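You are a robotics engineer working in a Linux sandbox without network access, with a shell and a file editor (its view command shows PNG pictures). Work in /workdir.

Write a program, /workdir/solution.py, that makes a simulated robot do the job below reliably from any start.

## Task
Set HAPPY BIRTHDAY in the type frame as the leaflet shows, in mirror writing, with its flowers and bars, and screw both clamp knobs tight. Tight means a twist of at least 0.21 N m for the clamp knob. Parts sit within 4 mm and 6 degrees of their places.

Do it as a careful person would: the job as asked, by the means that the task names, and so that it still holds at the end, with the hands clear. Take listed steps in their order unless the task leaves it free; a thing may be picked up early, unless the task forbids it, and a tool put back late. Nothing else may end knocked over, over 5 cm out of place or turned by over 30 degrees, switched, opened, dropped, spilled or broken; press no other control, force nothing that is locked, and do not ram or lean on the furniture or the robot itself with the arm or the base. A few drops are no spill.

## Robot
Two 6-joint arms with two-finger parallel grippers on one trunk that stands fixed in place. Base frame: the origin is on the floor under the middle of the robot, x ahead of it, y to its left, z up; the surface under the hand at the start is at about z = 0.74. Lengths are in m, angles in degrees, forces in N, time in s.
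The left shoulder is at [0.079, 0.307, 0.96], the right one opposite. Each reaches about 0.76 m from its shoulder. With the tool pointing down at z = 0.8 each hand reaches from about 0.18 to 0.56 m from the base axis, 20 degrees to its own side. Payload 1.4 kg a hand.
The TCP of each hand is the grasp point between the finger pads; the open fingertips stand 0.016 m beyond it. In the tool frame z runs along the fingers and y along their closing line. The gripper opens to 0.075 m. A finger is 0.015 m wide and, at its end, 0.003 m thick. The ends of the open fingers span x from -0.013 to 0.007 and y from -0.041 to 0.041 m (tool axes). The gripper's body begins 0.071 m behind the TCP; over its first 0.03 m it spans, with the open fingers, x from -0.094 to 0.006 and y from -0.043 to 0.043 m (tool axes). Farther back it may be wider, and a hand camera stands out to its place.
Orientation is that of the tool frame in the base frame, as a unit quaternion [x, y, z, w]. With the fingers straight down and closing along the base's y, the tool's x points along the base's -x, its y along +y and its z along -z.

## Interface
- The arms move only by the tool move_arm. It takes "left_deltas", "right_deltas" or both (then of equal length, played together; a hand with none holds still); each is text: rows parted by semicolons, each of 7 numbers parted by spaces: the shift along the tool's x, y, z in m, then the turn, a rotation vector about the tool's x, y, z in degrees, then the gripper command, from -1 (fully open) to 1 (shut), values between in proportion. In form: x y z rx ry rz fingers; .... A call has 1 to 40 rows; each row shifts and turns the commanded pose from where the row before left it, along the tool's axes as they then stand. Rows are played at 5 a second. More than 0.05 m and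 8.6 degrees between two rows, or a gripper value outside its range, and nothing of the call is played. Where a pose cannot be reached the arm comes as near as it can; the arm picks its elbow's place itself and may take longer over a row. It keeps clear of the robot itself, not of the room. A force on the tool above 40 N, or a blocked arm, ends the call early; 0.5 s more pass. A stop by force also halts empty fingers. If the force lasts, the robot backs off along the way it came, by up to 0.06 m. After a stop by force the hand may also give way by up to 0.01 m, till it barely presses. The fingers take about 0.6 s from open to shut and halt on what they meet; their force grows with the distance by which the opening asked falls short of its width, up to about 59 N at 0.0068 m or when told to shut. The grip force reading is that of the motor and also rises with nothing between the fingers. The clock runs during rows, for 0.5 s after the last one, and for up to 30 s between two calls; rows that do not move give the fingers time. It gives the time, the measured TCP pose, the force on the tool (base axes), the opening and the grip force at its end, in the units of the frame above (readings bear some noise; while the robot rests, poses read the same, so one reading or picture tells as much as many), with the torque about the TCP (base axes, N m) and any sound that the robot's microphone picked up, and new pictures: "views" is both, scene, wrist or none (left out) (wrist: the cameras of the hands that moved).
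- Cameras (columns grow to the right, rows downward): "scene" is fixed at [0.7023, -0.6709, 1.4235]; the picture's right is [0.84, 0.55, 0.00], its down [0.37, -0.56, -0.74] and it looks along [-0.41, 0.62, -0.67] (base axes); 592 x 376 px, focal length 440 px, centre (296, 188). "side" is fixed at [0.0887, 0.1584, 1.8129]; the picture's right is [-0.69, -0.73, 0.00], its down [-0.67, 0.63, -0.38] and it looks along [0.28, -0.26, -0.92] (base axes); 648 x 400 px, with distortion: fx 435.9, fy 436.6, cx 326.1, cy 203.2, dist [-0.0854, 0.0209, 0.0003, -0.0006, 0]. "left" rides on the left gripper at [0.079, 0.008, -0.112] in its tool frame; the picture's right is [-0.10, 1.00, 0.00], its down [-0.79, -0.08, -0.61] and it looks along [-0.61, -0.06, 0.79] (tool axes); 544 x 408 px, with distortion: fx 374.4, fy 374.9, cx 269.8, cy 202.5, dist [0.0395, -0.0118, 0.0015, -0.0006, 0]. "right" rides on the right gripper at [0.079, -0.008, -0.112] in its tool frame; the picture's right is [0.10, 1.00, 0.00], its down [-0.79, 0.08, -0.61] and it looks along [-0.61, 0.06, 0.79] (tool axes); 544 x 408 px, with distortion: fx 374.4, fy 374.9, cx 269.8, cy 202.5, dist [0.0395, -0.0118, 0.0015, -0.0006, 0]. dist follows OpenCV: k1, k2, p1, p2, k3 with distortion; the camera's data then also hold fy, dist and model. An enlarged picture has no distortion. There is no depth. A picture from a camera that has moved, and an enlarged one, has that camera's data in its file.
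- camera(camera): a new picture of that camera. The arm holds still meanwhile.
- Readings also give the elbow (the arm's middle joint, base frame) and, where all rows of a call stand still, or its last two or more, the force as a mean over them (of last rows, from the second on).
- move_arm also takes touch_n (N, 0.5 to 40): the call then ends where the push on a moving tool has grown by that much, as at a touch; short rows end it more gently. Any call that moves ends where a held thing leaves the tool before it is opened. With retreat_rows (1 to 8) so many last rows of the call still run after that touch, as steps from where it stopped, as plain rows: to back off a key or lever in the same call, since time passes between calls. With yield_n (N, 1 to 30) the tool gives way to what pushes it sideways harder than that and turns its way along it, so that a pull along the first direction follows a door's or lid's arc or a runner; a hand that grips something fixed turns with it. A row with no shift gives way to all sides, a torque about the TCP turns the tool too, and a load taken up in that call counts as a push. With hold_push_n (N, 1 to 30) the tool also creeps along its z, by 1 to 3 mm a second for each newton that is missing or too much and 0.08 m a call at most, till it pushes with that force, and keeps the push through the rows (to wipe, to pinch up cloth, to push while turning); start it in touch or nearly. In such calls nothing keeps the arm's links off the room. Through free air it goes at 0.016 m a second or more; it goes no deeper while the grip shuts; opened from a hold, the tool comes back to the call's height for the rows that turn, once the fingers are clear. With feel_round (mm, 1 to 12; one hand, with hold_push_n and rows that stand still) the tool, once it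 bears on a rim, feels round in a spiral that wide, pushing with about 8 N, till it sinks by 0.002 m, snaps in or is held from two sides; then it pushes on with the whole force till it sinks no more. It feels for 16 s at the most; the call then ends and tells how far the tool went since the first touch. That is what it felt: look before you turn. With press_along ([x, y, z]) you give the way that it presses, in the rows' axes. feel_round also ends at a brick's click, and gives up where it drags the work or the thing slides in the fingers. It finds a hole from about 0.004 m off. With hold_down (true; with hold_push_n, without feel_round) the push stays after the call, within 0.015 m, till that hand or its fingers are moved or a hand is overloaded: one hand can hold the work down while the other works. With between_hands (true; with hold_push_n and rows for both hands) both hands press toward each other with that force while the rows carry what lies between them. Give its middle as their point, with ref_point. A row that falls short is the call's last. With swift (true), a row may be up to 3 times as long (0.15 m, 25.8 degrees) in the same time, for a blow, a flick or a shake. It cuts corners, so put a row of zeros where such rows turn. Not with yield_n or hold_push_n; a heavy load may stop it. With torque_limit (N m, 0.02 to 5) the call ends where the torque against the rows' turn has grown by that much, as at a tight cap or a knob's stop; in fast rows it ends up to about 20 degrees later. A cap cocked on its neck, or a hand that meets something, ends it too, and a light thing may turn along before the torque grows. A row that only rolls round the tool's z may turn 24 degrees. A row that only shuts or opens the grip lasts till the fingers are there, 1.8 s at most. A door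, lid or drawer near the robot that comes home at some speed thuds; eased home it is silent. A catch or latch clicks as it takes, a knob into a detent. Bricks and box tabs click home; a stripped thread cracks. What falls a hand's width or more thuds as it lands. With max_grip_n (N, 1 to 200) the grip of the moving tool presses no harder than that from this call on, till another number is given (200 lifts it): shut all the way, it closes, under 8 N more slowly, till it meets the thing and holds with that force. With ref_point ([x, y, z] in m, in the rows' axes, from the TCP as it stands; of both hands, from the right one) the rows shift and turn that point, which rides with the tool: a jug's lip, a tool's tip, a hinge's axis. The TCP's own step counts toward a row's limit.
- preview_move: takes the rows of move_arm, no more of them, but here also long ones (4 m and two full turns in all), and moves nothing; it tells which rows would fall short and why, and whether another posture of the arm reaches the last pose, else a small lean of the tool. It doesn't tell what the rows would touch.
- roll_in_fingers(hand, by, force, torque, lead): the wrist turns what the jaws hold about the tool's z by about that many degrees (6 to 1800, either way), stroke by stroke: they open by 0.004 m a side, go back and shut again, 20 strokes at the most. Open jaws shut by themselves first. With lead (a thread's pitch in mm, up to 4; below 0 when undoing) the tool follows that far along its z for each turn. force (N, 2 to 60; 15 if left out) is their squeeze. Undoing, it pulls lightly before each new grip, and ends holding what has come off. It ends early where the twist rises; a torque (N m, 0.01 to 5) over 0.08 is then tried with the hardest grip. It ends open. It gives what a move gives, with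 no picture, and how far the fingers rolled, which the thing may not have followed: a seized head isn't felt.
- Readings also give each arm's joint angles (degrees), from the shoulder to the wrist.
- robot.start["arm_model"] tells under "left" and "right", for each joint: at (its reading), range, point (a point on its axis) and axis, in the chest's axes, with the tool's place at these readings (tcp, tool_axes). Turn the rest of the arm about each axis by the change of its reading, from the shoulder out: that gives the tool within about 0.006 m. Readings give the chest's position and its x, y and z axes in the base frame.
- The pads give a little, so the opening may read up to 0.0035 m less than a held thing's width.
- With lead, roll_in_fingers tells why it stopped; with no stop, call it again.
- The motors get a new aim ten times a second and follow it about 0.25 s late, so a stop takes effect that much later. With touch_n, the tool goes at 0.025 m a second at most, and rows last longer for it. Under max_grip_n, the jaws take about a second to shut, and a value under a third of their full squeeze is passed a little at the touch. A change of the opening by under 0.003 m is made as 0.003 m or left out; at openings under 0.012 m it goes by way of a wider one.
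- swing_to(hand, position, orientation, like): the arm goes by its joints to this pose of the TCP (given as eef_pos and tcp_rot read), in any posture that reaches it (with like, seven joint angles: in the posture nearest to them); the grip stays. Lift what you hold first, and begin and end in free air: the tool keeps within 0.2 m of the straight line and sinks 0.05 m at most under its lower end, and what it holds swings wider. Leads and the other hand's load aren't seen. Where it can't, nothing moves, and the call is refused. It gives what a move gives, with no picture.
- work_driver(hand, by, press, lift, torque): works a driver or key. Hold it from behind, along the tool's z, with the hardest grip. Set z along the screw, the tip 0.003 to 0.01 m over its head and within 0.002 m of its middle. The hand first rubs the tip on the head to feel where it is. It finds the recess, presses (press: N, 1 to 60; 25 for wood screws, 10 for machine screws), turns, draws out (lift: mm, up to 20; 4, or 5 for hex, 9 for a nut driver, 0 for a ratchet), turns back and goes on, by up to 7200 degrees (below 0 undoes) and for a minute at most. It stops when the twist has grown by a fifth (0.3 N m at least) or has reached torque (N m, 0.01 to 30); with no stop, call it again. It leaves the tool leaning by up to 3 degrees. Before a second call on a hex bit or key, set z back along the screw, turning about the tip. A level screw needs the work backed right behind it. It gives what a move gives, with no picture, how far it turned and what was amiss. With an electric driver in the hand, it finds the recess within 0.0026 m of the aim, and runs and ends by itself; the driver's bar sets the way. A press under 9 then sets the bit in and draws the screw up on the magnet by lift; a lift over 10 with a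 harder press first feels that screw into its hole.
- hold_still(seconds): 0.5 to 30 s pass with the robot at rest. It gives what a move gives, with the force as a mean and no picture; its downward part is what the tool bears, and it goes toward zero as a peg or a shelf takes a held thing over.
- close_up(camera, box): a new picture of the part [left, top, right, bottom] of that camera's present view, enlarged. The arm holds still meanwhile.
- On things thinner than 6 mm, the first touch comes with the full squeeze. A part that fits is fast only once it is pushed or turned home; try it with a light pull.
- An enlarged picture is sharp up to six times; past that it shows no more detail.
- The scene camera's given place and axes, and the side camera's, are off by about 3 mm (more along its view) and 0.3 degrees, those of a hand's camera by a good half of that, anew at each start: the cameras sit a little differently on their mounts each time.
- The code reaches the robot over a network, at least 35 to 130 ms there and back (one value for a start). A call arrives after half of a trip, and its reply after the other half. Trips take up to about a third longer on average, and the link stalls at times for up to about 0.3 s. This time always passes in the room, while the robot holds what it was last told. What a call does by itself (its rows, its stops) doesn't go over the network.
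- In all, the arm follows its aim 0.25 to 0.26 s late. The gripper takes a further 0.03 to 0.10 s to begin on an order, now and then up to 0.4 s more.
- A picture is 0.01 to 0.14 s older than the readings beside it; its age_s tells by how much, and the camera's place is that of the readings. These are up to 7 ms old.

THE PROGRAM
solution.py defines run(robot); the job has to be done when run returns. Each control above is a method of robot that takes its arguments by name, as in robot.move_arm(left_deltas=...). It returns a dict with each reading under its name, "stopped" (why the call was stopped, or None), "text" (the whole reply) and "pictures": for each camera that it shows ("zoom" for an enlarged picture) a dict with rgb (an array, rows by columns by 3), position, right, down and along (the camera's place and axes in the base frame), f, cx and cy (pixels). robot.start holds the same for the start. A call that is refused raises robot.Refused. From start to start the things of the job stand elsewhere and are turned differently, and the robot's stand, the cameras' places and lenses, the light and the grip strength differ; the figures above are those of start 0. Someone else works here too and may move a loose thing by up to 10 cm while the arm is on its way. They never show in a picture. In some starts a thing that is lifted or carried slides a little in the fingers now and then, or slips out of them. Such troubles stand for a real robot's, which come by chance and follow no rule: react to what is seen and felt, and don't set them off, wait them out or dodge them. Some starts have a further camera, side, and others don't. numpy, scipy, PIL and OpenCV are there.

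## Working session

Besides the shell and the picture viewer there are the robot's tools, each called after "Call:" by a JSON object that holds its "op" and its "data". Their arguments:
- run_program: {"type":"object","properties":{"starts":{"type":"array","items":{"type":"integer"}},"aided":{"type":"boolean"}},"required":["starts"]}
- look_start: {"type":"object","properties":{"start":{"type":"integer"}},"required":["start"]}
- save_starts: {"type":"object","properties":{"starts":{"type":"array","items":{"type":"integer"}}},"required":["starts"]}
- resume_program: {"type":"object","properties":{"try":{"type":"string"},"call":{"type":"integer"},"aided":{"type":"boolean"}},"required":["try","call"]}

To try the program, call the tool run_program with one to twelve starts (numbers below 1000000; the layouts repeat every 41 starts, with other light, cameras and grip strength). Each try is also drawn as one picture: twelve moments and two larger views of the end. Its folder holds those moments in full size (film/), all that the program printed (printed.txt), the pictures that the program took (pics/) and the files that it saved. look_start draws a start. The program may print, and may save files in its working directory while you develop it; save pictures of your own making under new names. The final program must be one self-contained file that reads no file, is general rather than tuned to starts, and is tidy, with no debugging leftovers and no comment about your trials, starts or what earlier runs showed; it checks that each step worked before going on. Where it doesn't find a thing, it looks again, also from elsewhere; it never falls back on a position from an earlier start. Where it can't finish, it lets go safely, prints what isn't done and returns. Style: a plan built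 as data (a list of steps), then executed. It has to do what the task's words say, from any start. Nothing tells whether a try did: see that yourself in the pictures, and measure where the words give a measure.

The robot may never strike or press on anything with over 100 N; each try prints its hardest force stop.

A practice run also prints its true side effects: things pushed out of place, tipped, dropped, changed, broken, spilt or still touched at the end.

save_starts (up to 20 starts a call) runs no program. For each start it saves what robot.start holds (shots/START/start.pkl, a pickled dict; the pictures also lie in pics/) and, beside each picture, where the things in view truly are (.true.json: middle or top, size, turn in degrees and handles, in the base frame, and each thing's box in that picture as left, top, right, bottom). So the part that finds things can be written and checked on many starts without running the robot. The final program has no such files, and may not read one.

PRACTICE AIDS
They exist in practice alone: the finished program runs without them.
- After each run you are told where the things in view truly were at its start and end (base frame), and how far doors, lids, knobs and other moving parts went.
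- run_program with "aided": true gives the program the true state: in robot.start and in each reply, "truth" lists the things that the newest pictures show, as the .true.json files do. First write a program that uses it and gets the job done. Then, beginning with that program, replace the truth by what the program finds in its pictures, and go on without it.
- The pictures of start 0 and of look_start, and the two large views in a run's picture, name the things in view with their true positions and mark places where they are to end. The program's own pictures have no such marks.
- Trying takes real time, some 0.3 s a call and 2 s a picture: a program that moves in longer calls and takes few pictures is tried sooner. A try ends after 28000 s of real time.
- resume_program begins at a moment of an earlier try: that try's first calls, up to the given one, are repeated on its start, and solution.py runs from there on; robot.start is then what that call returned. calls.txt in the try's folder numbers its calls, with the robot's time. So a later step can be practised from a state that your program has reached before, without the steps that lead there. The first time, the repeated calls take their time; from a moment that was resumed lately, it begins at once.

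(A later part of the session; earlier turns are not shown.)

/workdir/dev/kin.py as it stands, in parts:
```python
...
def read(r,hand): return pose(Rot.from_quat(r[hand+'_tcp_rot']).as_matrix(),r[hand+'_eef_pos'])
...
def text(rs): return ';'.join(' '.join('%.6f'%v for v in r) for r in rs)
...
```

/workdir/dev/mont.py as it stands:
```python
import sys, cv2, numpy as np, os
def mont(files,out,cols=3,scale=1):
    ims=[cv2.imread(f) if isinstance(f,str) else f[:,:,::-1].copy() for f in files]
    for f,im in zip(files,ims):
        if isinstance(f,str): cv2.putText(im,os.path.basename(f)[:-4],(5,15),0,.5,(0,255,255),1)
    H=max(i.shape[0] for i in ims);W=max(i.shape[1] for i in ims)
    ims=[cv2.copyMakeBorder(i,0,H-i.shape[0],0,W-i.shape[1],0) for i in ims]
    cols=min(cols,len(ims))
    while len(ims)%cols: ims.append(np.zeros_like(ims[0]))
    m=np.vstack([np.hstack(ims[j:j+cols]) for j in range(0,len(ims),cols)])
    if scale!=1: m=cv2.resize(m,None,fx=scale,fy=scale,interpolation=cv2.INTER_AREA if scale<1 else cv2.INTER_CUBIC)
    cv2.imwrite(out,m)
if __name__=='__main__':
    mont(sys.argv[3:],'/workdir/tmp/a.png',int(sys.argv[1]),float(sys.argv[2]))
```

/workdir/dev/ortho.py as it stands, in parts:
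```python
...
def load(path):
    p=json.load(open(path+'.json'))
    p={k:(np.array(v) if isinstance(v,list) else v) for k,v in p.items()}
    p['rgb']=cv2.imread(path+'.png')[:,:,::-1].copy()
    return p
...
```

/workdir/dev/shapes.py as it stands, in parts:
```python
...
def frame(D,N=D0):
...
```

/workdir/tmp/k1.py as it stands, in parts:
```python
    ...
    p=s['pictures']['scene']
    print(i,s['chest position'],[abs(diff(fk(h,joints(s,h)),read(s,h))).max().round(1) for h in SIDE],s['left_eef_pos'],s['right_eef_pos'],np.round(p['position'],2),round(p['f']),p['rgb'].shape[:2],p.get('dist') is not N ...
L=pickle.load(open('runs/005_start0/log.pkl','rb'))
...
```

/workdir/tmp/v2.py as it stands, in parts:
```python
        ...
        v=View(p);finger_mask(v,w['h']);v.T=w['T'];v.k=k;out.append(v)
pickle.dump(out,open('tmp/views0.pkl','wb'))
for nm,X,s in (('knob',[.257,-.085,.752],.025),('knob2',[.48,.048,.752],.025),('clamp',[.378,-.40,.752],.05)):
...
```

View /workdir/tmp/a.png

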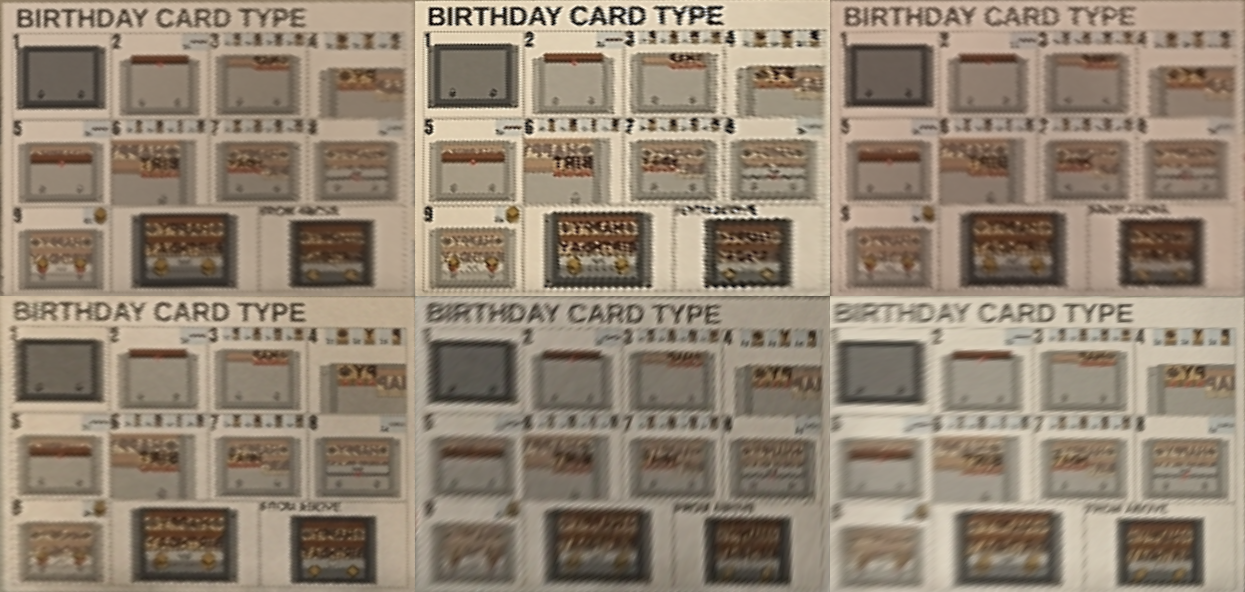

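```bash
mkdir -p /workdir/src; cd /workdir; cat > src/a_geo.py <<'E'
"""Set HAPPY BIRTHDAY in the type frame as the leaflet shows and screw both clamp knobs tight.

The job is a list of steps (PLAN, at the end of the file). Every picture feeds one filter that
holds the places of the things and the errors of the arms; every move is aimed through it.
"""
import itertools
from dataclasses import dataclass

import cv2
import numpy as np
from scipy.spatial import ConvexHull
from scipy.spatial.transform import Rotation

MM, DEG = 1e-3, np.pi / 180
X, Y, Z = np.eye(3)
TABLE = 0.74
WORK_AREA = np.array([[0.12, -0.65], [0.88, 0.70]])


# ---------------------------------------------------------------- poses

def unit(v):
    return v / np.linalg.norm(v, axis=-1, keepdims=True)


def rot(v):
    return cv2.Rodrigues(np.array(v, float))[0]


def rotvec(R):
    return Rotation.from_matrix(R).as_rotvec()


def skew(v):
    return np.array([[0, -v[2], v[1]], [v[2], 0, -v[0]], [-v[1], v[0], 0]])


def pose(R, p=(0, 0, 0)):
    T = np.eye(4)
    T[:3, :3], T[:3, 3] = R, p
    return T


def shift(p):
    return pose(np.eye(3), p)


def turn(v, about=np.zeros(3)):
    R = rot(v)
    return pose(R, about - R @ about)


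def flat(x, y, yaw, z=TABLE):
    return pose(rot(yaw * Z), (x, y, z))


def inv(T):
    return pose(T[:3, :3].T, -T[:3, :3].T @ T[:3, 3])


def apply(T, points):
    return points @ T[:3, :3].T + T[:3, 3]


def nudge(T, d):
    """T shifted by d[:3] and turned by d[3:] about its own origin, in base axes."""
    return pose(rot(d[3:]) @ T[:3, :3], T[:3, 3] + d[:3])


def offset(A, B):
    """The nudge that takes A to B."""
    return np.r_[B[:3, 3] - A[:3, 3], rotvec(B[:3, :3] @ A[:3, :3].T)]


def carry(d):
    """Matrix that takes a nudge over to a point d further on the same body."""
    A = np.eye(6)
    A[:3, 3:] = -skew(d)
    return A


def heading(T):
    return np.arctan2(T[1, 0] - T[0, 1], T[0, 0] + T[1, 1])


def spread(mm, degrees):
    return np.r_[np.ones(3) * mm * MM, np.ones(3) * degrees * DEG]


def grid(*axes):
    return np.stack(np.meshgrid(*axes, indexing='ij'), -1).reshape(-1, len(axes))


# ---------------------------------------------------------------- kinematics

SIDE = {'left': 1, 'right': -1}
LOW = np.array([-148, -88, 2, -88, 2, -118]) * DEG
HIGH = np.array([173, 118, 175, 88, 178, 118]) * DEG
UPPER_ARM, FOREARM, BEND = 0.264, np.hypot(0.245, 0.06), np.arctan2(0.06, 0.245)


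def shoulder(hand):
    return np.array([0.06, 0.3 * SIDE[hand], 0.96])


def chain(hand, q):
    """The tool's pose, and a point on each joint and its axis."""
    s = SIDE[hand]
    points = shoulder(hand) + [[0, 0, 0], [.02, 0, 0], [.02, 0, .264], [-.04, 0, .509], [-.04, 0, .583], [-.04, 0, .583]]
    axes = np.array([-s * Z, Y, Y, Y, -s * X, Y])
    tool = pose(np.array([X, s * Z, -s * Y]).T, points[5] + [0.044, -0.1663 * s, 0])
    M = np.eye(4)
    for j in range(6):
        step = turn(axes[j] * q[j], points[j])
        points[j], axes[j] = apply(M, points[j]), M[:3, :3] @ axes[j]
        M = M @ step
    return M @ tool, points, axes


def fk(hand, q):
    return chain(hand, q)[0]


def jacobian(hand, q):
    T, points, axes = chain(hand, q)
    return np.vstack([np.cross(axes, T[:3, 3] - points).T, axes.T])


def ik(hand, T):
    """Joint angles for a pose or a stack of poses; out of reach, the elbow comes out straight."""
    s, x, z = SIDE[hand], T[..., :3, 0], T[..., :3, 2]
    wrist = T[..., :3, 3] - 0.044 * x - 0.1663 * z - shoulder(hand)
    azimuth = np.arctan2(wrist[..., 1], wrist[..., 0])
    out = np.stack([np.cos(azimuth), np.sin(azimuth), 0 * azimuth], -1)
    pitch = np.arctan2((z * out).sum(-1), z[..., 2]) % (2 * np.pi)
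    swivel = np.arccos(np.clip(-s * np.cross(out, z)[..., 2], -1, 1))
    r = (wrist * out).sum(-1) - 0.02 - 0.074 * np.sin(pitch)
    h = wrist[..., 2] - 0.074 * np.cos(pitch)
    elbow = np.arccos(np.clip((r * r + h * h - UPPER_ARM ** 2 - FOREARM ** 2) / (2 * UPPER_ARM * FOREARM), -1, 1))
    lift = np.arctan2(r, h) - np.arctan2(FOREARM * np.sin(elbow), UPPER_ARM + FOREARM * np.cos(elbow))
    zero = np.cos(pitch)[..., None] * out - np.sin(pitch)[..., None] * Z
    roll = -s * np.arctan2((np.cross(zero, x) * z).sum(-1), (zero * x).sum(-1))
    return np.stack([-s * azimuth, lift, elbow + BEND, pitch - lift - elbow - BEND, swivel, roll], -1)


def strain(q):
    """A cost that grows toward the joint limits and a straight elbow; infinite past them."""
    limit = np.minimum(q - LOW, HIGH - q).min(-1) / DEG
    elbow = (q[..., 2] - BEND) / DEG
    cost = (np.maximum(0, 14 - limit) / 7) ** 2 + (np.maximum(0, 65 - elbow) / 20) ** 2
    return np.where((limit > 5) & (elbow > 18), cost, np.inf)


def weight_torques(hand, q):
    T, points, axes = chain(hand, q)
    centres = np.vstack([(points[1:4] + points[2:5]) / 2, apply(T, np.array([[-.044, 0, -.13], [-.03, 0, -.085]]))])
    weights = np.array([11.8, 9.8, 4.4, 3.4, 5.9])
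    return np.array([np.cross(Z, weights[max(j - 1, 0):] @ (centres[max(j - 1, 0):] - points[j])) @ axes[j] for j in range(6)])


def downward(p, yaw=0.0, lean=0.0):
    """A tool pose with the fingers down, turned by yaw, its tips swung away from its camera by lean."""
    return pose(rot(yaw * Z) @ rot(-lean * Y) @ np.diag([-1.0, 1, -1]), p)


E
cat > src/b_shapes.py <<'E'
# ---------------------------------------------------------------- shapes

WARM, INK, ANY, NONE = range(4)
DEPTH, WOOD, RELIEF = 29.9 * MM, 20.4 * MM, 22.7 * MM
WIDTH = dict(zip('*HAPYBIRTDSEN', np.array([27, 22, 24, 19, 23, 20, 12, 21.4, 18, 21, 19.5, 18.5, 23.4]) * MM))
GLYPHS = {
    'H': '-9.7,-12.5 -3.5,-12.5 -3.5,-3.2 3.5,-3.2 3.5,-12.5 9.7,-12.5 9.7,12.5 3.5,12.5 3.5,3.3 -3.5,3.3 -3.5,12.5 -9.7,12.5',
    'A': '-10.8,-12.5 -4.4,-12.5 -3.5,-9.1 3.5,-9.1 4.4,-12.5 10.8,-12.5 3.7,12.5 -3.7,12.5|0,5.5 2.2,-3.3 -2.2,-3.3',
    'P': '-8.2,4 -7.5,-.5 -5.6,-3.2 -2.6,-4.4 2.1,-4.4 2.1,-12.5 8.2,-12.5 8.2,12.5 -2.6,12.5 -5.6,11.3 -7.5,8.6'
         '|2.1,6.6 2.1,1.4 -1,1.4 -2.1,4 -1,6.6',
    'Y': '-3,-12.5 3,-12.5 3,-2.6 10.1,12.5 3.6,12.5 0,4.4 -3.6,12.5 -10.1,12.5 -3,-2.6',
    'B': '-5.5,.6 -8,-2 -8.7,-5.5 -7.7,-9.9 -4.2,-12.5 8.7,-12.5 8.7,12.5 -3.6,12.5 -7.4,10 -8.3,6 -7.6,2.7'
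         '|2.7,7 2.7,2.8 -1.4,2.8 -2.2,4.9 -1.4,7|2.7,-2.5 2.7,-6.6 -1.9,-6.6 -2.8,-4.5 -1.9,-2.5',
    'I': '-3.1,-12.5 3.1,-12.5 3.1,12.5 -3.1,12.5',
    'R': '-9.2,-12.5 -2.5,-12.5 .6,-3.6 3.1,-3.6 3.1,-12.5 9.2,-12.5 9.2,12.5 -3.2,12.5 -6.5,11 -8.5,7.6 -8.8,3.5 -7.6,-.1 -5.5,-2.7'
         '|3.1,6.4 3.1,2.3 -1.6,2.3 -2.7,4.3 -1.6,6.4',
    'T': '-2.6,-12.5 2.6,-12.5 2.6,6 7.7,6 7.7,12.5 -7.7,12.5 -7.7,6 -2.6,6',
    'D': '-9.2,0 -8.6,-5 -6.8,-9.1 -3.7,-11.6 1,-12.5 9.2,-12.5 9.2,12.5 1,12.5 -3.7,11.6 -6.8,9.1 -8.6,5'
         '|3,6.5 3,-6.5 0,-6.4 -2.1,-4.7 -2.8,0 -2.1,4.7 0,6.4',
    'S': '0,12.5 -4,11.8 -7,9.5 -8.3,3.9 -3,3.9 -2,6.4 1,6.7 2.2,5 1,3.9 -5,1.6 -7.4,-1 -8.1,-5 -6.9,-9.5 -4,-11.8 0,-12.5 '
         '3.8,-11.8 6.8,-9.3 7.9,-4.4 2.6,-4.4 1.4,-6.9 -1.6,-6.9 -2.3,-5.1 -.8,-4 5,-2.1 7.7,.6 8.3,4.5 6.9,9.6 4,11.9',
    'E': '8,-12.5 8,12.5 -7.7,12.5 -7.7,6.4 2.2,6.4 2.2,3.1 -6.2,3.1 -6.2,-2.8 2.2,-2.8 2.2,-6.4 -8,-6.4 -8,-12.5',
    'N': '-10.3,-12.5 -4.4,-12.5 4.2,.5 4.2,-12.5 10.3,-12.5 10.3,12.5 4.4,12.5 -4.2,-.5 -4.2,12.5 -10.3,12.5',
}
TWO_WAYS = {'*', 'H', 'I', 'S', 'N', 'bar', 'clamp'}
BAR = np.array([162, 18, 15]) * MM
CLAMP, HANDLE = np.array([162, 24, 12]) * MM, np.array([20, 12, 12]) * MM
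KNOB_RADIUS, KNOB_HEAD, KNOB_TOP, FLANGE_RADIUS, FLANGE_TOP = np.array([12, 14, 26, 13, 2]) * MM
INSIDE = np.array([74.4, 81.9]) * MM
BED, RAIL, RAIL_TOP, POST_TOP, STUD_TOP = np.array([5.7, 12.4, 15.2, 18.9, 31]) * MM
STUDS = np.array([[-55.2, -50], [-55.2, 50]]) * MM
LEAFLET, LEAFLET_LEAN = np.array([0.42, 0.297]), 30 * DEG


def rectangle(length, width, centre=(0, 0)):
    return np.array([[-1, -1], [1, -1], [1, 1], [-1, 1]]) * [length / 2, width / 2] + centre


def circle(radius, centre=(0, 0), n=16):
    t = np.arange(n) * 2 * np.pi / n
    return np.c_[np.cos(t), np.sin(t)] * radius / np.cos(np.pi / n) + centre


def glyph(kind):
    """Outlines of a block's raised mirror letter, each with the ink on its left."""
    if kind == '*':
        petal = (circle(0.95, n=10) * [3.9, 2.25] + [7.7, 0]) * MM
        return [petal @ rot(k * np.pi / 4 * Z)[:2, :2] for k in range(8)]
    loops = [np.array([p.split(',') for p in text.split()], np.float32) for text in GLYPHS[kind].split('|')]
    return [p[::1 if (cv2.contourArea(p, True) > 0) == (k == 0) else -1].astype(float) * MM for k, p in enumerate(loops)]


def prism(outline, low, high):
    return np.array([[*p, z] for z in (low, high) for p in outline])


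def prism_edges(outline, low, high, look, step):
    """Rows of: point, stride, the normals of both faces, and how it looks as an outline and as a crease."""
    rows, crease = [], NONE if look == INK else ANY
    ahead = np.roll(outline, -1, 0) - outline
    outward = unit(np.c_[ahead[:, 1], -ahead[:, 0], 0 * ahead[:, 0]])
    for i, (a, side, normal) in enumerate(zip(outline, ahead, outward)):
        lines = [([*a, z], [*side, 0], up, crease) for z, up in ((low, -Z), (high, Z))]
        if look != INK:
            lines.append(([*a, low], (high - low) * Z, outward[i - 1], crease if len(outline) == 4 else NONE))
        for start, span, other, inner in lines:
            n = max(1, round(np.linalg.norm(span) / step))
            stride = np.array(span) / n
            rows += [[*(start + stride * (k + 0.5)), *stride, *other, *normal, look, inner] for k in range(n)]
    return np.array(rows)


class Solids:
    """Convex bodies, each as the planes of its faces."""

    def __init__(self, bodies):
        self.bodies = list(bodies)
        self.planes = np.vstack(self.bodies + [np.zeros((0, 4))])
        self.starts = np.cumsum([0] + [len(b) for b in self.bodies])[:-1]

    @staticmethod
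    def around(*corner_sets):
        return Solids(np.unique(ConvexHull(c).equations.round(7), axis=0) for c in corner_sets)

    @staticmethod
    def join(many):
        return Solids(b for solids in many for b in solids.bodies)

    def at(self, T):
        M = inv(T)
        return Solids(b @ M for b in self.bodies)

    def gap(self, points):
        """How far each point is from the nearest body; below zero inside."""
        if not self.bodies:
            return np.ones(len(points))
        return np.maximum.reduceat(points @ self.planes[:, :3].T + self.planes[:, 3], self.starts, 1).min(1)

    def hide(self, points, eye, grow):
        """Which points are hidden from the eye."""
        if not self.bodies:
            return np.zeros(len(points), bool)
        out = points @ self.planes[:, :3].T + self.planes[:, 3] - grow
        rate = (eye - points) @ self.planes[:, :3].T + 1e-12
        enter = np.maximum.reduceat(np.where(rate < 0, -out / rate, 0), self.starts, 1)
        leave = np.minimum.reduceat(np.where(rate > 0, -out / rate, 1), self.starts, 1)
        return (leave > np.maximum(enter, 0)).any(1)


class Shape:
    def __init__(self, prisms, look, step, print_edges=()):
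        self.hulls = [prism(*p) for p in prisms]
        self.solids = Solids.around(*self.hulls)
        self.corners = np.vstack(self.hulls)
        self.radius = np.linalg.norm(self.corners, axis=1).max()
        self.middle = (self.corners.min(0) + self.corners.max(0)) / 2
        self.edges = np.vstack([prism_edges(*p, look, step) for p in prisms] + list(print_edges))


def frame_prisms():
    (x, y), r = INSIDE, RAIL
    parts = [(rectangle(2 * (x + r), 222.4 * MM), 0, BED)]
    for s, stud in zip((-1, 1), STUDS):
        parts += [(rectangle(r, 2 * (y + r), (s * (x + r / 2), 0)), BED, RAIL_TOP),
                  (rectangle(2 * x, r, (0, s * (y + r / 2))), BED, RAIL_TOP),
                  (circle(6.9 * MM, stud, 10), BED, POST_TOP), (circle(2.3 * MM, stud, 6), POST_TOP, STUD_TOP)]
    return parts


SHAPES = {kind: Shape([(rectangle(width, DEPTH), 0, WOOD)], WARM, 3 * MM,
                      [prism_edges(loop, WOOD, RELIEF, INK, 3 * MM) for loop in glyph(kind)])
          for kind, width in WIDTH.items()}
SHAPES['bar'] = Shape([(rectangle(*BAR[:2]), 0, BAR[2])], WARM, 4 * MM)
SHAPES['clamp'] = Shape([(rectangle(*CLAMP[:2]), 0, CLAMP[2]), (rectangle(*HANDLE[:2]), CLAMP[2], CLAMP[2] + HANDLE[2])], ANY, 4 * MM)
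SHAPES['knob'] = Shape([(circle(FLANGE_RADIUS), 0, FLANGE_TOP), (circle(KNOB_RADIUS), KNOB_HEAD, KNOB_TOP)], WARM, 4 * MM)
SHAPES['frame'] = Shape(frame_prisms(), ANY, 8 * MM)
EASEL = Solids.around(np.array([[x, y, z] for y in (-LEAFLET[0] / 2, LEAFLET[0] / 2) for x, z in
                                ((-0.003, 0), (0.15, 0), (0.15, 0.265))]))
ROBOT_STAND = Solids.around(prism(rectangle(0.3, 0.9), 0.82, 0.91))

FINGERTIP = 0.016
FINGER = np.array([[x, y, z] for z, back, thick in ((FINGERTIP, -.004, .003), (-.006, -.026, .007), (-.05, -.07, .027))
                   for x in (back, .006) for y in (0, thick)])


def hand_camera(side):
    u, _, w = np.linalg.svd([[-.0972 * side, -.787, -.6095], [.9953, -.0768 * side, -.06 * side], [0, -.6125, .7905]])
    return pose(u @ w, [0.0789, 0.008 * side, -0.1125])


HAND_CAMERA = {hand: hand_camera(side) for hand, side in SIDE.items()}


E
cat > src/c_vision.py <<'E'
# ---------------------------------------------------------------- pictures

class View:
    """A picture without distortion. T is the camera's pose; free marks the pixels that show the room."""

    def __init__(self, picture, camera, T=None):
        self.camera, self.rgb, self.f = camera, picture['rgb'], picture['f']
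        self.centre = np.array([picture['cx'], picture['cy']]) - 0.5
        self.size = self.rgb.shape[1::-1]
        u, _, w = np.linalg.svd(np.array([picture['right'], picture['down'], picture['along']]).T)
        self.T = self.nominal = pose(u @ w, picture['position'])
        self.free = picture.get('free', np.ones(self.rgb.shape[:2], np.uint8))
        if picture.get('dist') is not None:
            square = np.array([[self.f, 0, self.centre[0]], [0, self.f, self.centre[1]], [0, 0, 1]])
            lens = square.copy()
            lens[1, 1] = picture['fy']
            maps = cv2.initUndistortRectifyMap(lens, np.array(picture['dist'], float), None, square, self.size, cv2.CV_32FC1)
            self.rgb = cv2.remap(self.rgb, *maps, cv2.INTER_CUBIC, borderMode=cv2.BORDER_REPLICATE)
            self.free = cv2.remap(self.free, *maps, cv2.INTER_NEAREST)
        self.colour = self.tone = None

    @property
    def eye(self):
        return self.T[:3, 3]

    def balance(self, grey):
        """Express the colours in terms of the table's."""
        self.colour = cv2.GaussianBlur(self.rgb.astype(np.float32), (0, 0), 0.7) / np.float32(grey)
        self.tone = cv2.transform(self.colour, np.float32([[1, 0, -1], [1 / 3, 1 / 3, 1 / 3]]))

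    def pixels(self, points):
        c = apply(inv(self.T), points)
        return self.centre + self.f * c[..., :2] / np.maximum(c[..., 2:], 1e-3)

    def on_plane(self, pixels, z):
        rays = np.c_[(pixels - self.centre) / self.f, np.ones(len(pixels))] @ self.T[:3, :3].T
        return self.eye + rays * ((z - self.eye[2]) / np.minimum(rays[:, 2], -1e-3))[:, None]

    @staticmethod
    def sample(image, pixels):
        maps = np.clip(pixels, -9, 3e4).astype(np.float32).reshape(len(pixels), -1, 2)
        return cv2.remap(image, maps, None, cv2.INTER_LINEAR).reshape(pixels.shape[:-1] + image.shape[2:])

    def shows(self, points):
        return self.sample(self.free, self.pixels(points)) > 0

    def detail(self, points):
        """Pixels to the millimetre on a level surface at these points, in the worse direction."""
        sight = self.eye - points
        return self.f * MM * sight[..., 2] / (sight ** 2).sum(-1)

    def cover(self, corners):
        cv2.fillConvexPoly(self.free, cv2.convexHull(np.clip(self.pixels(corners), -1e4, 1e4).astype(np.int32)), 0)

    def from_above(self, z, step, least_detail):
        """The plane at height z as a map (rows along x): its points, their colours, and where it is seen."""
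        coarse = grid(*[np.arange(a, b, 0.01) for a, b in WORK_AREA.T], [z])
        coarse = coarse[self.shows(coarse) & (self.detail(coarse) > least_detail)]
        if len(coarse) < 4:
            return None
        xs, ys = [np.arange(a - 0.02, b + 0.02, step) for a, b in zip(coarse.min(0)[:2], coarse.max(0))]
        points = grid(xs, ys, [z]).reshape(len(xs), len(ys), 3)
        pixels = self.pixels(points)
        blur = 0.4 * step / MM * np.median(self.detail(coarse))
        return points, self.sample(cv2.GaussianBlur(self.colour, (0, 0), blur), pixels), self.sample(self.free, pixels) > 0


@dataclass
class Fit:
    """A pose found from edges. For a small nudge d its cost is d.info.d - 2 pull.d."""
    T: np.ndarray
    info: np.ndarray
    pull: np.ndarray
    share: float
    count: int


def seen_edges(view, shape, T, others):
    """The shape's edge points that the view shows: points, strides, outward directions, looks."""
    E, eye = shape.edges, apply(inv(T), view.eye)
    sight = unit(eye - E[:, :3])
    a, b = (sight * E[:, 6:9]).sum(1), (sight * E[:, 9:12]).sum(1)
    near = np.minimum(a, b)
    look = np.where(near <= 0, E[:, 12], np.where(near > 0.15, E[:, 13], NONE))
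    keep = np.flatnonzero((np.maximum(a, b) > 0) & (look != NONE))
    keep = keep[~shape.solids.hide(E[keep, :3], eye, -0.2 * MM)]
    if len(keep):
        points = apply(T, E[keep, :3])
        keep = keep[view.shows(points) & ~others.hide(points, view.eye, 1.5 * MM)]
    return E[keep, :3], E[keep, 3:6], E[keep, 6:9] + E[keep, 9:12], look[keep]


def edge_profiles(view, edges, T, reach):
    """Edge strength across each edge point, the edges' normals, and pixels moved for a nudge of T."""
    R = T[:3, :3]
    arms, strides, outward, look = edges[0] @ R.T, edges[1] @ R.T, edges[2] @ R.T, edges[3][:, None]
    points = arms + T[:3, 3]
    at = view.pixels(points)
    along = view.pixels(points + strides / 2) - view.pixels(points - strides / 2)
    normal = unit(along[:, ::-1] * [1, -1] + 1e-9)
    normal *= np.where(((view.pixels(points + 1e-4 * outward) - at) * normal).sum(1) < 0, -1, 1)[:, None]
    lanes = at[:, None] + np.array([-.3, -.1, .1, .3])[:, None] * along[:, None]
    spots = lanes[:, :, None] + np.arange(-reach - 1, reach + 2)[:, None] * normal[:, None, None]
    tone, free = view.sample(view.tone, spots).mean(1), view.sample(view.free, spots).min(1)
    warm, light = np.moveaxis(tone[:, 2:] - tone[:, :-2], -1, 0)
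    strength = np.where(look == WARM, -3 * warm, np.where(look == INK, light, np.hypot(light, 2 * warm)))
    strength = np.maximum(strength, 0) / np.maximum(tone[..., 1].mean(1, keepdims=True), 0.15) * free[:, 2:] * free[:, :-2]
    c = apply(inv(view.T), points)
    rate = (view.f / c[:, 2:] * np.c_[normal, -(normal * c[:, :2]).sum(1) / c[:, 2]]) @ view.T[:3, :3].T
    return strength, normal, np.c_[rate, np.cross(arms, rate)]


def nearest_peaks(strength, expected, width):
    reach = strength.shape[1] // 2
    a, b, c = strength[:, :-2], strength[:, 1:-1], strength[:, 2:]
    places = np.arange(1 - reach, reach) + 0.5 * (a - c) / np.minimum(a - 2 * b + c, -1e-6)
    trust = ((b >= c) & (b > a) & (a > 0) & (c > 0)) * b / (b + 0.12) * np.exp(-0.5 * ((places - expected[:, None]) / width) ** 2)
    best = np.arange(len(strength)), trust.argmax(1)
    return np.where(trust[best] > 0, places[best], 0), trust[best]


def fit_edges(view, shape, T, doubt, others):
    """Slide a shape onto the picture's edges from T, whose covariance is doubt."""
    stiffness, moved = np.linalg.inv(doubt), np.zeros(6)
    play = np.sqrt(np.diag(doubt))
    scale = view.f / np.linalg.norm(apply(T, shape.middle) - view.eye)
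    first = int(np.clip(2.5 * scale * np.hypot(play[:3].max(), play[3:].max() * shape.radius), 5, 24))
    for reach, widths in ((first, (first / 4 + 1, 3, 2)), (6, (2, 1.5)), (4, (1.5, 1.2))):
        edges = seen_edges(view, shape, T, others)
        if len(edges[0]) < 12:
            return None
        strength, normal, J = edge_profiles(view, edges, T, reach)
        expected = np.zeros(len(J))
        if not moved.any():
            slides = grid(*[np.arange(1 - reach, reach)] * 2)
            slides = slides[np.hypot(*slides.T) < reach]
            hits = (strength / (strength + 0.12))[np.arange(len(J)), np.rint(slides @ normal.T).astype(int) + reach]
            expected = normal @ slides[(hits.mean(1) - 0.05 * (slides ** 2).sum(1) / reach ** 2).argmax()]
        for width in widths:
            found, trust = nearest_peaks(strength, expected, width)
            info = J.T @ (J * trust[:, None]) / 2
            d = np.linalg.solve(info + stiffness, J.T @ (trust * found) / 2 - stiffness @ moved)
            expected = J @ d
        T, moved = nudge(T, d), moved + d
    good = (trust > 0.2) & (abs(found - expected) < 1.2)
    return Fit(T, info, J.T @ (trust * (found - expected)) / 2, good.mean(), good.sum())


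# ---------------------------------------------------------------- finding things in a picture

CELL, PATCH, TURNS = 1.25 * MM, 32, 36


def glyph_templates():
    """For each letter and turn: the ink's pattern and the block's top, as flat pictures."""
    patterns, tops = [], []
    for kind, k in itertools.product(WIDTH, range(TURNS)):
        R, pair = rot(2 * np.pi * k / TURNS * Z)[:2, :2], []
        for loops in (glyph(kind), [rectangle(WIDTH[kind], DEPTH)]):
            fine = np.zeros((4 * PATCH, 4 * PATCH), np.float32)
            cv2.fillPoly(fine, [np.rint((p @ R.T)[:, ::-1] / CELL * 4 + 2 * PATCH - 0.5).astype(np.int32) for p in loops], 1)
            pair.append(cv2.GaussianBlur(cv2.resize(fine, (PATCH, PATCH), interpolation=cv2.INTER_AREA), (0, 0), 0.5).ravel())
        ink, top = pair
        pattern = top * ((ink * top).sum() / top.sum() - ink)
        patterns.append(pattern / np.sqrt((pattern ** 2 / np.maximum(top, 1e-6)).sum()))
        tops.append(top)
    return np.array(patterns).T, np.array(tops).T


PATTERNS, TOPS = glyph_templates()


def summits(image, level, apart):
    best = cv2.dilate(image, np.ones((apart, apart), np.uint8))
    cells = np.argwhere((image == best) & (image > level))
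    return cells[np.argsort(-image[tuple(cells.T)])][:40]


def tints(colour):
    """Brightness, and how much of the colour is redness and yellowness."""
    red, green, blue = np.moveaxis(colour, -1, 0)
    light = (red + green + blue) / 3
    return light, (red - green) / (light + 0.1), (green - blue) / (light + 0.1)


def find_small_things(view, wanted):
    """Guesses at blocks and knobs: for each spot, a list of (score, kind, pose), best first."""
    above = view.from_above(TABLE + WOOD + 1.5 * MM, CELL, 0.45)
    if above is None:
        return []
    points, colour, seen = above
    light, red, yellow = tints(colour)
    ink = cv2.GaussianBlur(np.clip(np.minimum(red - yellow, red), 0, 0.25) * seen * (light < 1.1), (0, 0), 5)
    brass = cv2.GaussianBlur(np.clip(yellow - 0.3, 0, 0.3) * seen, (0, 0), 6)
    guesses = []
    for cell in summits(brass, 0.12, 21):
        x, y, _ = view.on_plane(view.pixels(points[tuple(cell)][None]), TABLE + 0.6 * KNOB_TOP)[0]
        if wanted(points[tuple(cell)]):
            guesses.append([(0.7, 'knob', flat(x, y, 0))])
    slack = 5
    padded = np.pad(np.log(colour[..., 1] + 0.1), PATCH // 2 + slack, 'edge')
    for i, j in summits(ink, 0.03, 13):
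        if not wanted(points[i, j]):
            continue
        window = padded[i:i + PATCH + 2 * slack, j:j + PATCH + 2 * slack]
        patches = np.lib.stride_tricks.sliding_window_view(window, (PATCH, PATCH)).reshape(-1, PATCH ** 2)
        scatter = patches ** 2 @ TOPS - (patches @ TOPS) ** 2 / TOPS.sum(0)
        scores = (patches @ PATTERNS / np.sqrt(scatter + 0.01 * TOPS.sum(0))).T.reshape(len(WIDTH), TURNS, 2 * slack + 1, -1)
        options = []
        for kind, table in zip(WIDTH, scores):
            k, a, b = np.unravel_index(table.argmax(), table.shape)
            x, y = points[i, j, :2] + (np.array([a, b]) - slack - 0.5) * CELL
            options.append((table.max(), kind, flat(x, y, 2 * np.pi * k / TURNS)))
        guesses.append(sorted(options, key=lambda option: -option[0]))
    return sorted(guesses, key=lambda options: -options[0][0])


def find_rectangles(view, z, outlines, turns, warm, wanted):
    """Poses at which rectangles of these sizes about one centre best match the edges at height z."""
    step = 2 * MM
    above = view.from_above(TABLE + z, step, 0.4)
    if above is None:
        return []
    points, colour, seen = above
    light, red, yellow = tints(colour)
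    image = 2 * red if warm else np.log(light + 0.1)
    seen = cv2.erode((seen & wanted(points.reshape(-1, 3)).reshape(seen.shape)).astype(np.uint8), np.ones((3, 3)))
    slopes = [cv2.Sobel(image, -1, 1 - axis, axis, scale=0.25) * seen for axis in (1, 0)]
    n, peaks = int(np.hypot(*image.shape)), []
    for yaw in turns:
        R = rot(yaw * Z)[:2, :2]
        origin = np.array(image.shape) / 2 - R @ [n / 2, n / 2]
        warp = np.c_[R[::-1, ::-1], origin[::-1]]
        score = 0
        for axis in (0, 1):
            across = cv2.warpAffine(slopes[0] * np.float32(R[0, axis]) + slopes[1] * np.float32(R[1, axis]), warp, (n, n),
                                    flags=cv2.INTER_LINEAR | cv2.WARP_INVERSE_MAP)
            across = cv2.blur(across, (7, 1) if axis == 0 else (1, 7))
            for size, sign in itertools.product(outlines, (-1, 1)):
                edge = np.maximum(sign * across, 0) if warm else abs(across)
                span = round(size[1 - axis] / step) | 1
                side = cv2.blur(edge / (edge + 0.1), (span, 1) if axis == 0 else (1, span))
                score = score + np.sqrt(size[1 - axis] * (side + 1e-3)) * np.roll(np.ones(1), 0)[0] * 0 + np.roll(
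                    np.sqrt(size[1 - axis] * (side + 1e-3)), sign * round(size[axis] / 2 / step), axis)
        for cell in summits(score.astype(np.float32), 0.6 * score.max(), 25)[:6]:
            peaks.append((score[tuple(cell)], flat(*(points[0, 0, :2] + (R @ cell + origin) * step), yaw)))
    kept = []
    for _, T in sorted(peaks, key=lambda peak: -peak[0]):
        if len(kept) < 8 and all(np.linalg.norm(T[:3, 3] - K[:3, 3]) > 0.02 for K in kept):
            kept.append(T)
    return kept


def find_leaflet(view, frame):
    """The match and pose of the leaflet's foot, sought behind the frame by its pattern of drawings."""
    spots = grid(np.arange(8, 420, 14), np.arange(36, 297, 14))
    shade = np.zeros(len(spots))
    panels = [(18 + 100 * c, 52 + 88 * r, 102 + 100 * c, 114 + 88 * r, 0.5) for r, c in itertools.product(range(3), range(4))][:9]
    for left, top, right, bottom, dark in panels + [(15, 44, 104, 107, 1), (132, 212, 237, 288, 1), (290, 218, 373, 286, 1)]:
        shade[((spots > (left, top)) & (spots < (right, bottom))).all(1)] = dark
    up = LEAFLET[1] - spots[:, 1] * MM
    sheet = np.c_[up * np.sin(LEAFLET_LEAN), LEAFLET[0] / 2 - spots[:, 0] * MM, 0.006 + up * np.cos(LEAFLET_LEAN)]
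    light = cv2.GaussianBlur(view.tone[..., 1], (0, 0), 5 * MM * view.f / np.linalg.norm(view.eye - frame[:3, 3]))
    best = (0.0, flat(frame[0, 3] + 0.22, frame[1, 3], 0))
    for scale in (1, 0.25):
        centre = best[1]
        slides = grid(np.arange(-8, 9) * 0.01 * scale, np.arange(-12, 13) * 0.012 * scale, [0])
        for yaw in np.arange(-6, 7) * 2.5 * DEG * scale:
            T = nudge(centre, np.r_[0, 0, 0, yaw * Z])
            pixels = view.pixels(apply(T, sheet) + slides[:, None])
            seen = view.sample(view.free, pixels).astype(np.float32)
            a, b = [seen * (v - ((seen * v).sum(1) / (seen.sum(1) + 1))[:, None]) for v in (view.sample(light, pixels), -shade)]
            match = (a * b).sum(1) / np.sqrt((a * a).sum(1) * (b * b).sum(1) + 1e-6) * seen.mean(1) ** 0.3
            if match.max() > best[0]:
                best = (match.max(), shift(slides[match.argmax()]) @ T)
    return best


E
python3 - <<'E'
s=open('/workdir/src/c_vision.py').read()
s=s.replace("""                score = score + np.sqrt(size[1 - axis] * (side + 1e-3)) * np.roll(np.ones(1), 0)[0] * 0 + np.roll(
                    np.sqrt(size[1 - axis] * (side + 1e-3)), sign * round(size[axis] / 2 / step), axis)
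""","""                score = score + np.roll(np.sqrt(size[1 - axis] * (side + 1e-3)), sign * round(size[axis] / 2 / step), axis)
""").replace("def __init__(self, picture, camera, T=None)","def __init__(self, picture, camera)")
open('/workdir/src/c_vision.py','w').write(s)
E
```

```text
(no output)
```

```bash
cd /workdir; cat > dev/load.py <<'E'
import sys,glob,os,pickle,time
sys.path.insert(0,'/workdir/dev');sys.path.insert(0,'/workdir/tmp')
from mont import mont
_src=''.join(open(f).read() for f in sorted(glob.glob('/workdir/src/*.py')))
open('/workdir/tmp/built.py','w').write(_src)
from built import *
import built
np.set_printoptions(precision=3,suppress=True,linewidth=200)
def overlay(view,items,k=2,others=None):
    im=cv2.resize(view.rgb,None,fx=k,fy=k,interpolation=cv2.INTER_CUBIC)
    for shape,T,col in items:
        e=seen_edges(view,shape,T,others or Solids([]))
        if len(e[0]):
            for p in view.pixels(apply(T,e[0])): cv2.circle(im,tuple(int(x) for x in ((p+.5)*k-.5)*16),12,col,-1,cv2.LINE_AA,4)
    return im
def crop(im,u,r,n=300):
    k=n/2/r;return cv2.warpAffine(im,np.array([[k,0,n/2-k*u[0]],[0,k,n/2-k*u[1]]]),(n,n),flags=cv2.INTER_AREA)
E
cat > tmp/d1.py <<'E'
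import sys;sys.path.insert(0,'dev')
from load import *
old=pickle.load(open('tmp/views0.pkl','rb'));V=[]
for o in old:
    v=View(dict(rgb=o.rgb,f=o.f,cx=o.c[0]+.5,cy=o.c[1]+.5,right=o.T[:3,0],down=o.T[:3,1],along=o.T[:3,2],position=o.T[:3,3],free=o.free),'x');v.balance(o.ref);V.append(v)
def dimfit(make,p,T,near,its=8):
    p=np.array(p,float);N=Solids([])
    for it in range(its):
        S=make(p);dS=[(make(p+1e-4*e).edges[:,:3]-S.edges[:,:3])/1e-4 for e in np.eye(len(p))]
        H=np.diag([1e4]*3+[.05]*len(p));b=np.zeros(len(H));sh=[];ims=[]
        for v in V:
            if np.linalg.norm(v.eye-T[:3,3])>near: continue
            e=seen_edges(v,S,T,N)
            if len(e[0])<15: continue
            idx=[np.flatnonzero((S.edges[:,:3]==q).all(1))[0] for q in e[0]]
            sc=v.f/np.linalg.norm(v.eye-T[:3,3])/1000;w=max(1.2,sc*(2 if it<2 else .8 if it<5 else .4))
            st,n,J=edge_profiles(v,e,T,int(3*w)+2);f,t=nearest_peaks(st,np.zeros(len(J)),w)
            J=np.c_[J[:,[0,1,5]],np.stack([((d[idx]@T[:3,:3].T)*J[:,:3]).sum(1) for d in dS],1)];t=t/(1+(sc*.3)**2)
            H+=J.T@(J*t[:,None]);b+=J.T@(t*f);sh.append((t>.1).mean())
            if it==its-1: ims.append((sc*np.hypot(*(v.eye-T[:3,3])[:2]),crop(overlay(v,[(S,T,(0,255,0))]),2*v.pixels(apply(T,S.middle)),2*sc*1000*S.radius*(.8 if S.radius<.05 else 1.05),440)))
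        d=np.linalg.solve(H,b);T=nudge(T,np.r_[d[:2],0,0,0,d[2]]);p+=d[3:]
    print(p.round(2),np.sqrt(np.diag(np.linalg.inv(H)))[3:].round(2),T[:2,3],heading(T)/DEG,len(sh),np.mean(sh))
    return [i for _,i in sorted(ims,key=lambda t:-t[0])[:4]]
kn=lambda p:Shape([(circle(p[3]*MM),0,p[4]*MM),(circle(p[0]*MM),p[1]*MM,p[2]*MM)],WARM,4.1*MM)
ims=dimfit(kn,[12,14,26,13,2],flat(.2545,-.0855,0),.3)+dimfit(kn,[12,14,26,13,2],flat(.48,.048,0),.3)
v=V[56];T=find_rectangles(v,.012,[CLAMP[:2]],np.arange(0,180,3)*DEG,False,lambda p:np.ones(len(p),bool));print([(t[:2,3],round(heading(t)/DEG)) for t in T])
cl=lambda p:Shape([(rectangle(*p[:2]*MM),0,p[2]*MM),(rectangle(*p[3:5]*MM),p[2]*MM,(p[2]+p[5])*MM)],ANY,3.7*MM)
ims+=dimfit(cl,[162,24,12,20,12,12],T[0],.45)
mont(ims,'tmp/a.png',4,1)
E
python3 tmp/d1.py
```

```text
[12.41 12.57 25.66 12.64  1.95] [0.07 0.29 0.23 0.09 0.29] [ 0.2543 -0.0841] 1.2083223573682034 29 0.3291140211698035
[12.32  9.71 24.27 12.22 -0.36] [0.07 0.56 0.2  0.1  0.32] [0.4845 0.047 ] 0.1817655673329287 12 0.6355467597617477
[(array([ 0.3092, -0.1998]), 78), (array([ 0.3365, -0.2227]), 123), (array([ 0.3627, -0.1352]), 27), (array([ 0.3681, -0.2762]), 165), (array([ 0.3816, -0.3951]), 15), (array([ 0.2986, -0.2327]), 87), (array([ 0.316 , -0.4127]), 15), (array([ 0.3073, -0.3211]), 99)]
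[162.04  23.88  11.67  19.13  11.76  10.54] [0.17 0.09 0.11 0.29 0.27 0.35] [ 0.3091 -0.1993] 77.76185317533938 56 0.23384967715391078
```

```bash
cd /workdir; sed -i 's/T\[0\],.45)/T[4],.45,12)/; s/flat(.2545,-.0855,0),.3)+dimfit(kn,\[12,14,26,13,2\],flat(.48,.048,0),.3)/flat(.2543,-.0841,0),.3)+dimfit(kn,[12,14,26,13,2],flat(.4845,.047,0),.3)/' tmp/d1.py; python3 tmp/d1.py
```

```text
[12.69 13.73 26.32 12.43  4.61] [0.06 0.28 0.2  0.09 0.27] [ 0.2546 -0.0823] 0.5957056083814847 30 0.3638723331896625
[12.66 13.79 22.39 13.79  0.26] [0.05 0.39 0.14 0.06 0.25] [0.4861 0.0465] 0.9147681361969019 11 0.8477863688693847
[(array([ 0.3092, -0.1998]), 78), (array([ 0.3365, -0.2227]), 123), (array([ 0.3627, -0.1352]), 27), (array([ 0.3681, -0.2762]), 165), (array([ 0.3816, -0.3951]), 15), (array([ 0.2986, -0.2327]), 87), (array([ 0.316 , -0.4127]), 15), (array([ 0.3073, -0.3211]), 99)]
[162.92  23.85  11.84  22.99  11.57  13.95] [0.37 0.09 0.13 0.26 0.19 0.25] [ 0.3843 -0.396 ] 15.250304675873625 7 0.6871403875921626
```

View /workdir/tmp/a.png

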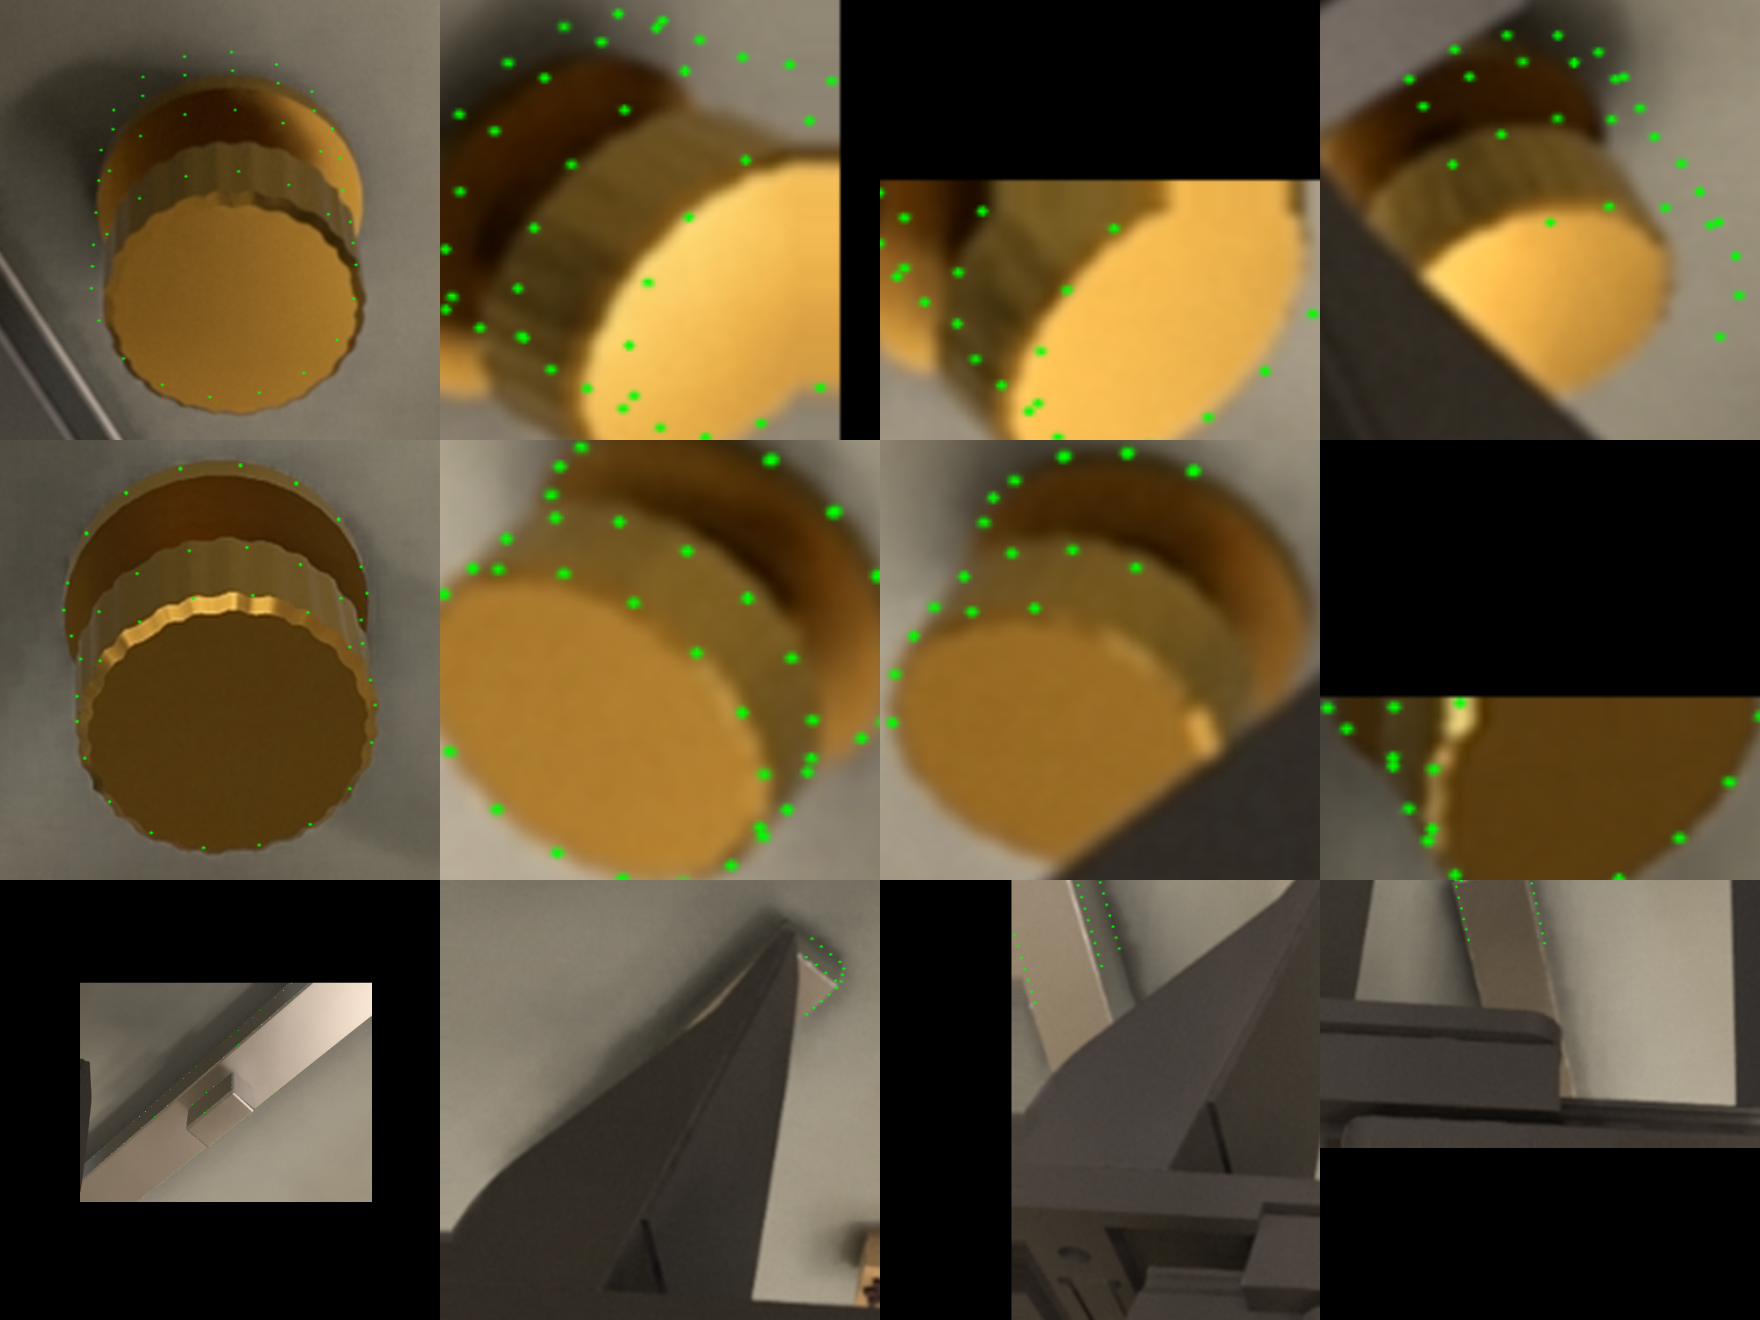

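```bash
cd /workdir; python3 - <<'E'
s=open('tmp/d1.py').read()
i=s.index('ims=dimfit(kn')
s=s[:i]+'''
for k in (87,89):
    t=time.time();print([(round(float(o[0][0]),2),o[0][1],o[0][2][:2,3]) for o in find_small_things(V[k],lambda p:True)],time.time()-t)
T=[o[0][2] for o in find_small_things(V[87],lambda p:True) if o[0][1]=='knob'][0]
ims=dimfit(kn,[12.7,13,22.4,13.8,1.5],T,.25,12)+dimfit(kn,[12.7,13,22.4,13.8,1.5],flat(.4861,.0465,0),.3)
cl=lambda p:Shape([(rectangle(*p[:2]*MM),0,p[2]*MM),(rectangle(*p[3:5]*MM),p[2]*MM,(p[2]+p[5])*MM)],ANY,3.7*MM)
dimfit(cl,[162,24,12,24,12,14],flat(.3843,-.396,15.25*DEG),.45)
mont(ims,'tmp/a.png',4,.7)
'''
open('tmp/d1.py','w').write(s)
E
python3 tmp/d1.py
```

```text
[(0.7, 'knob', array([ 0.2551, -0.0783]))] 0.0075609683990478516
[(0.7, 'knob', array([ 0.2566, -0.0779]))] 0.006225109100341797
[12.35 11.17 22.85 13.92  0.56] [0.04 0.39 0.16 0.06 0.29] [ 0.2558 -0.0779] 1.9923739366797772 13 0.7986858315502816
[12.66 13.7  22.39 13.79  0.26] [0.05 0.38 0.14 0.06 0.25] [0.4861 0.0465] 0.6432672966904334 11 0.8438691630805213
[161.44  23.85  13.39  22.94  11.68  14.13] [0.34 0.08 0.12 0.25 0.19 0.25] [ 0.3838 -0.3967] 15.371863999565052 7 0.8134197901317393
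```

```bash
cd /workdir; python3 tmp/t6.py | grep -A5 -E "^(left|right)|'base'\]" | grep -E "left|right|base|dq  |X |c |b "| cut -c1-150
```

```text
left 22
['dq', 'X', 'c', 'b', 'base'] rms [0.56 0.55 0.47 0.14 0.15 0.09]
      X [-0.53 -1.04 -0.3  -0.02 -0.13  1.45]
      c [-0.    1.19  0.27  0.36  0.01  0.  ]
      b [-0.17 -0.05 -0.02 -0.07 -0.09 -0.09]
      base [18.58  2.1  -4.69  0.27 -1.17 -0.38]
right 21
['dq', 'X', 'c', 'b', 'base'] rms [0.51 0.29 0.51 0.15 0.1  0.11]
      X [-1.33 -0.57 -0.3   0.05  0.01  1.56]
      c [-0.    0.41  0.31  0.19 -0.    0.  ]
      b [-0.17 -0.08 -0.05 -0.11 -0.14 -0.04]
      base [19.63 -2.66 -3.43  0.05 -1.03  0.45]
```

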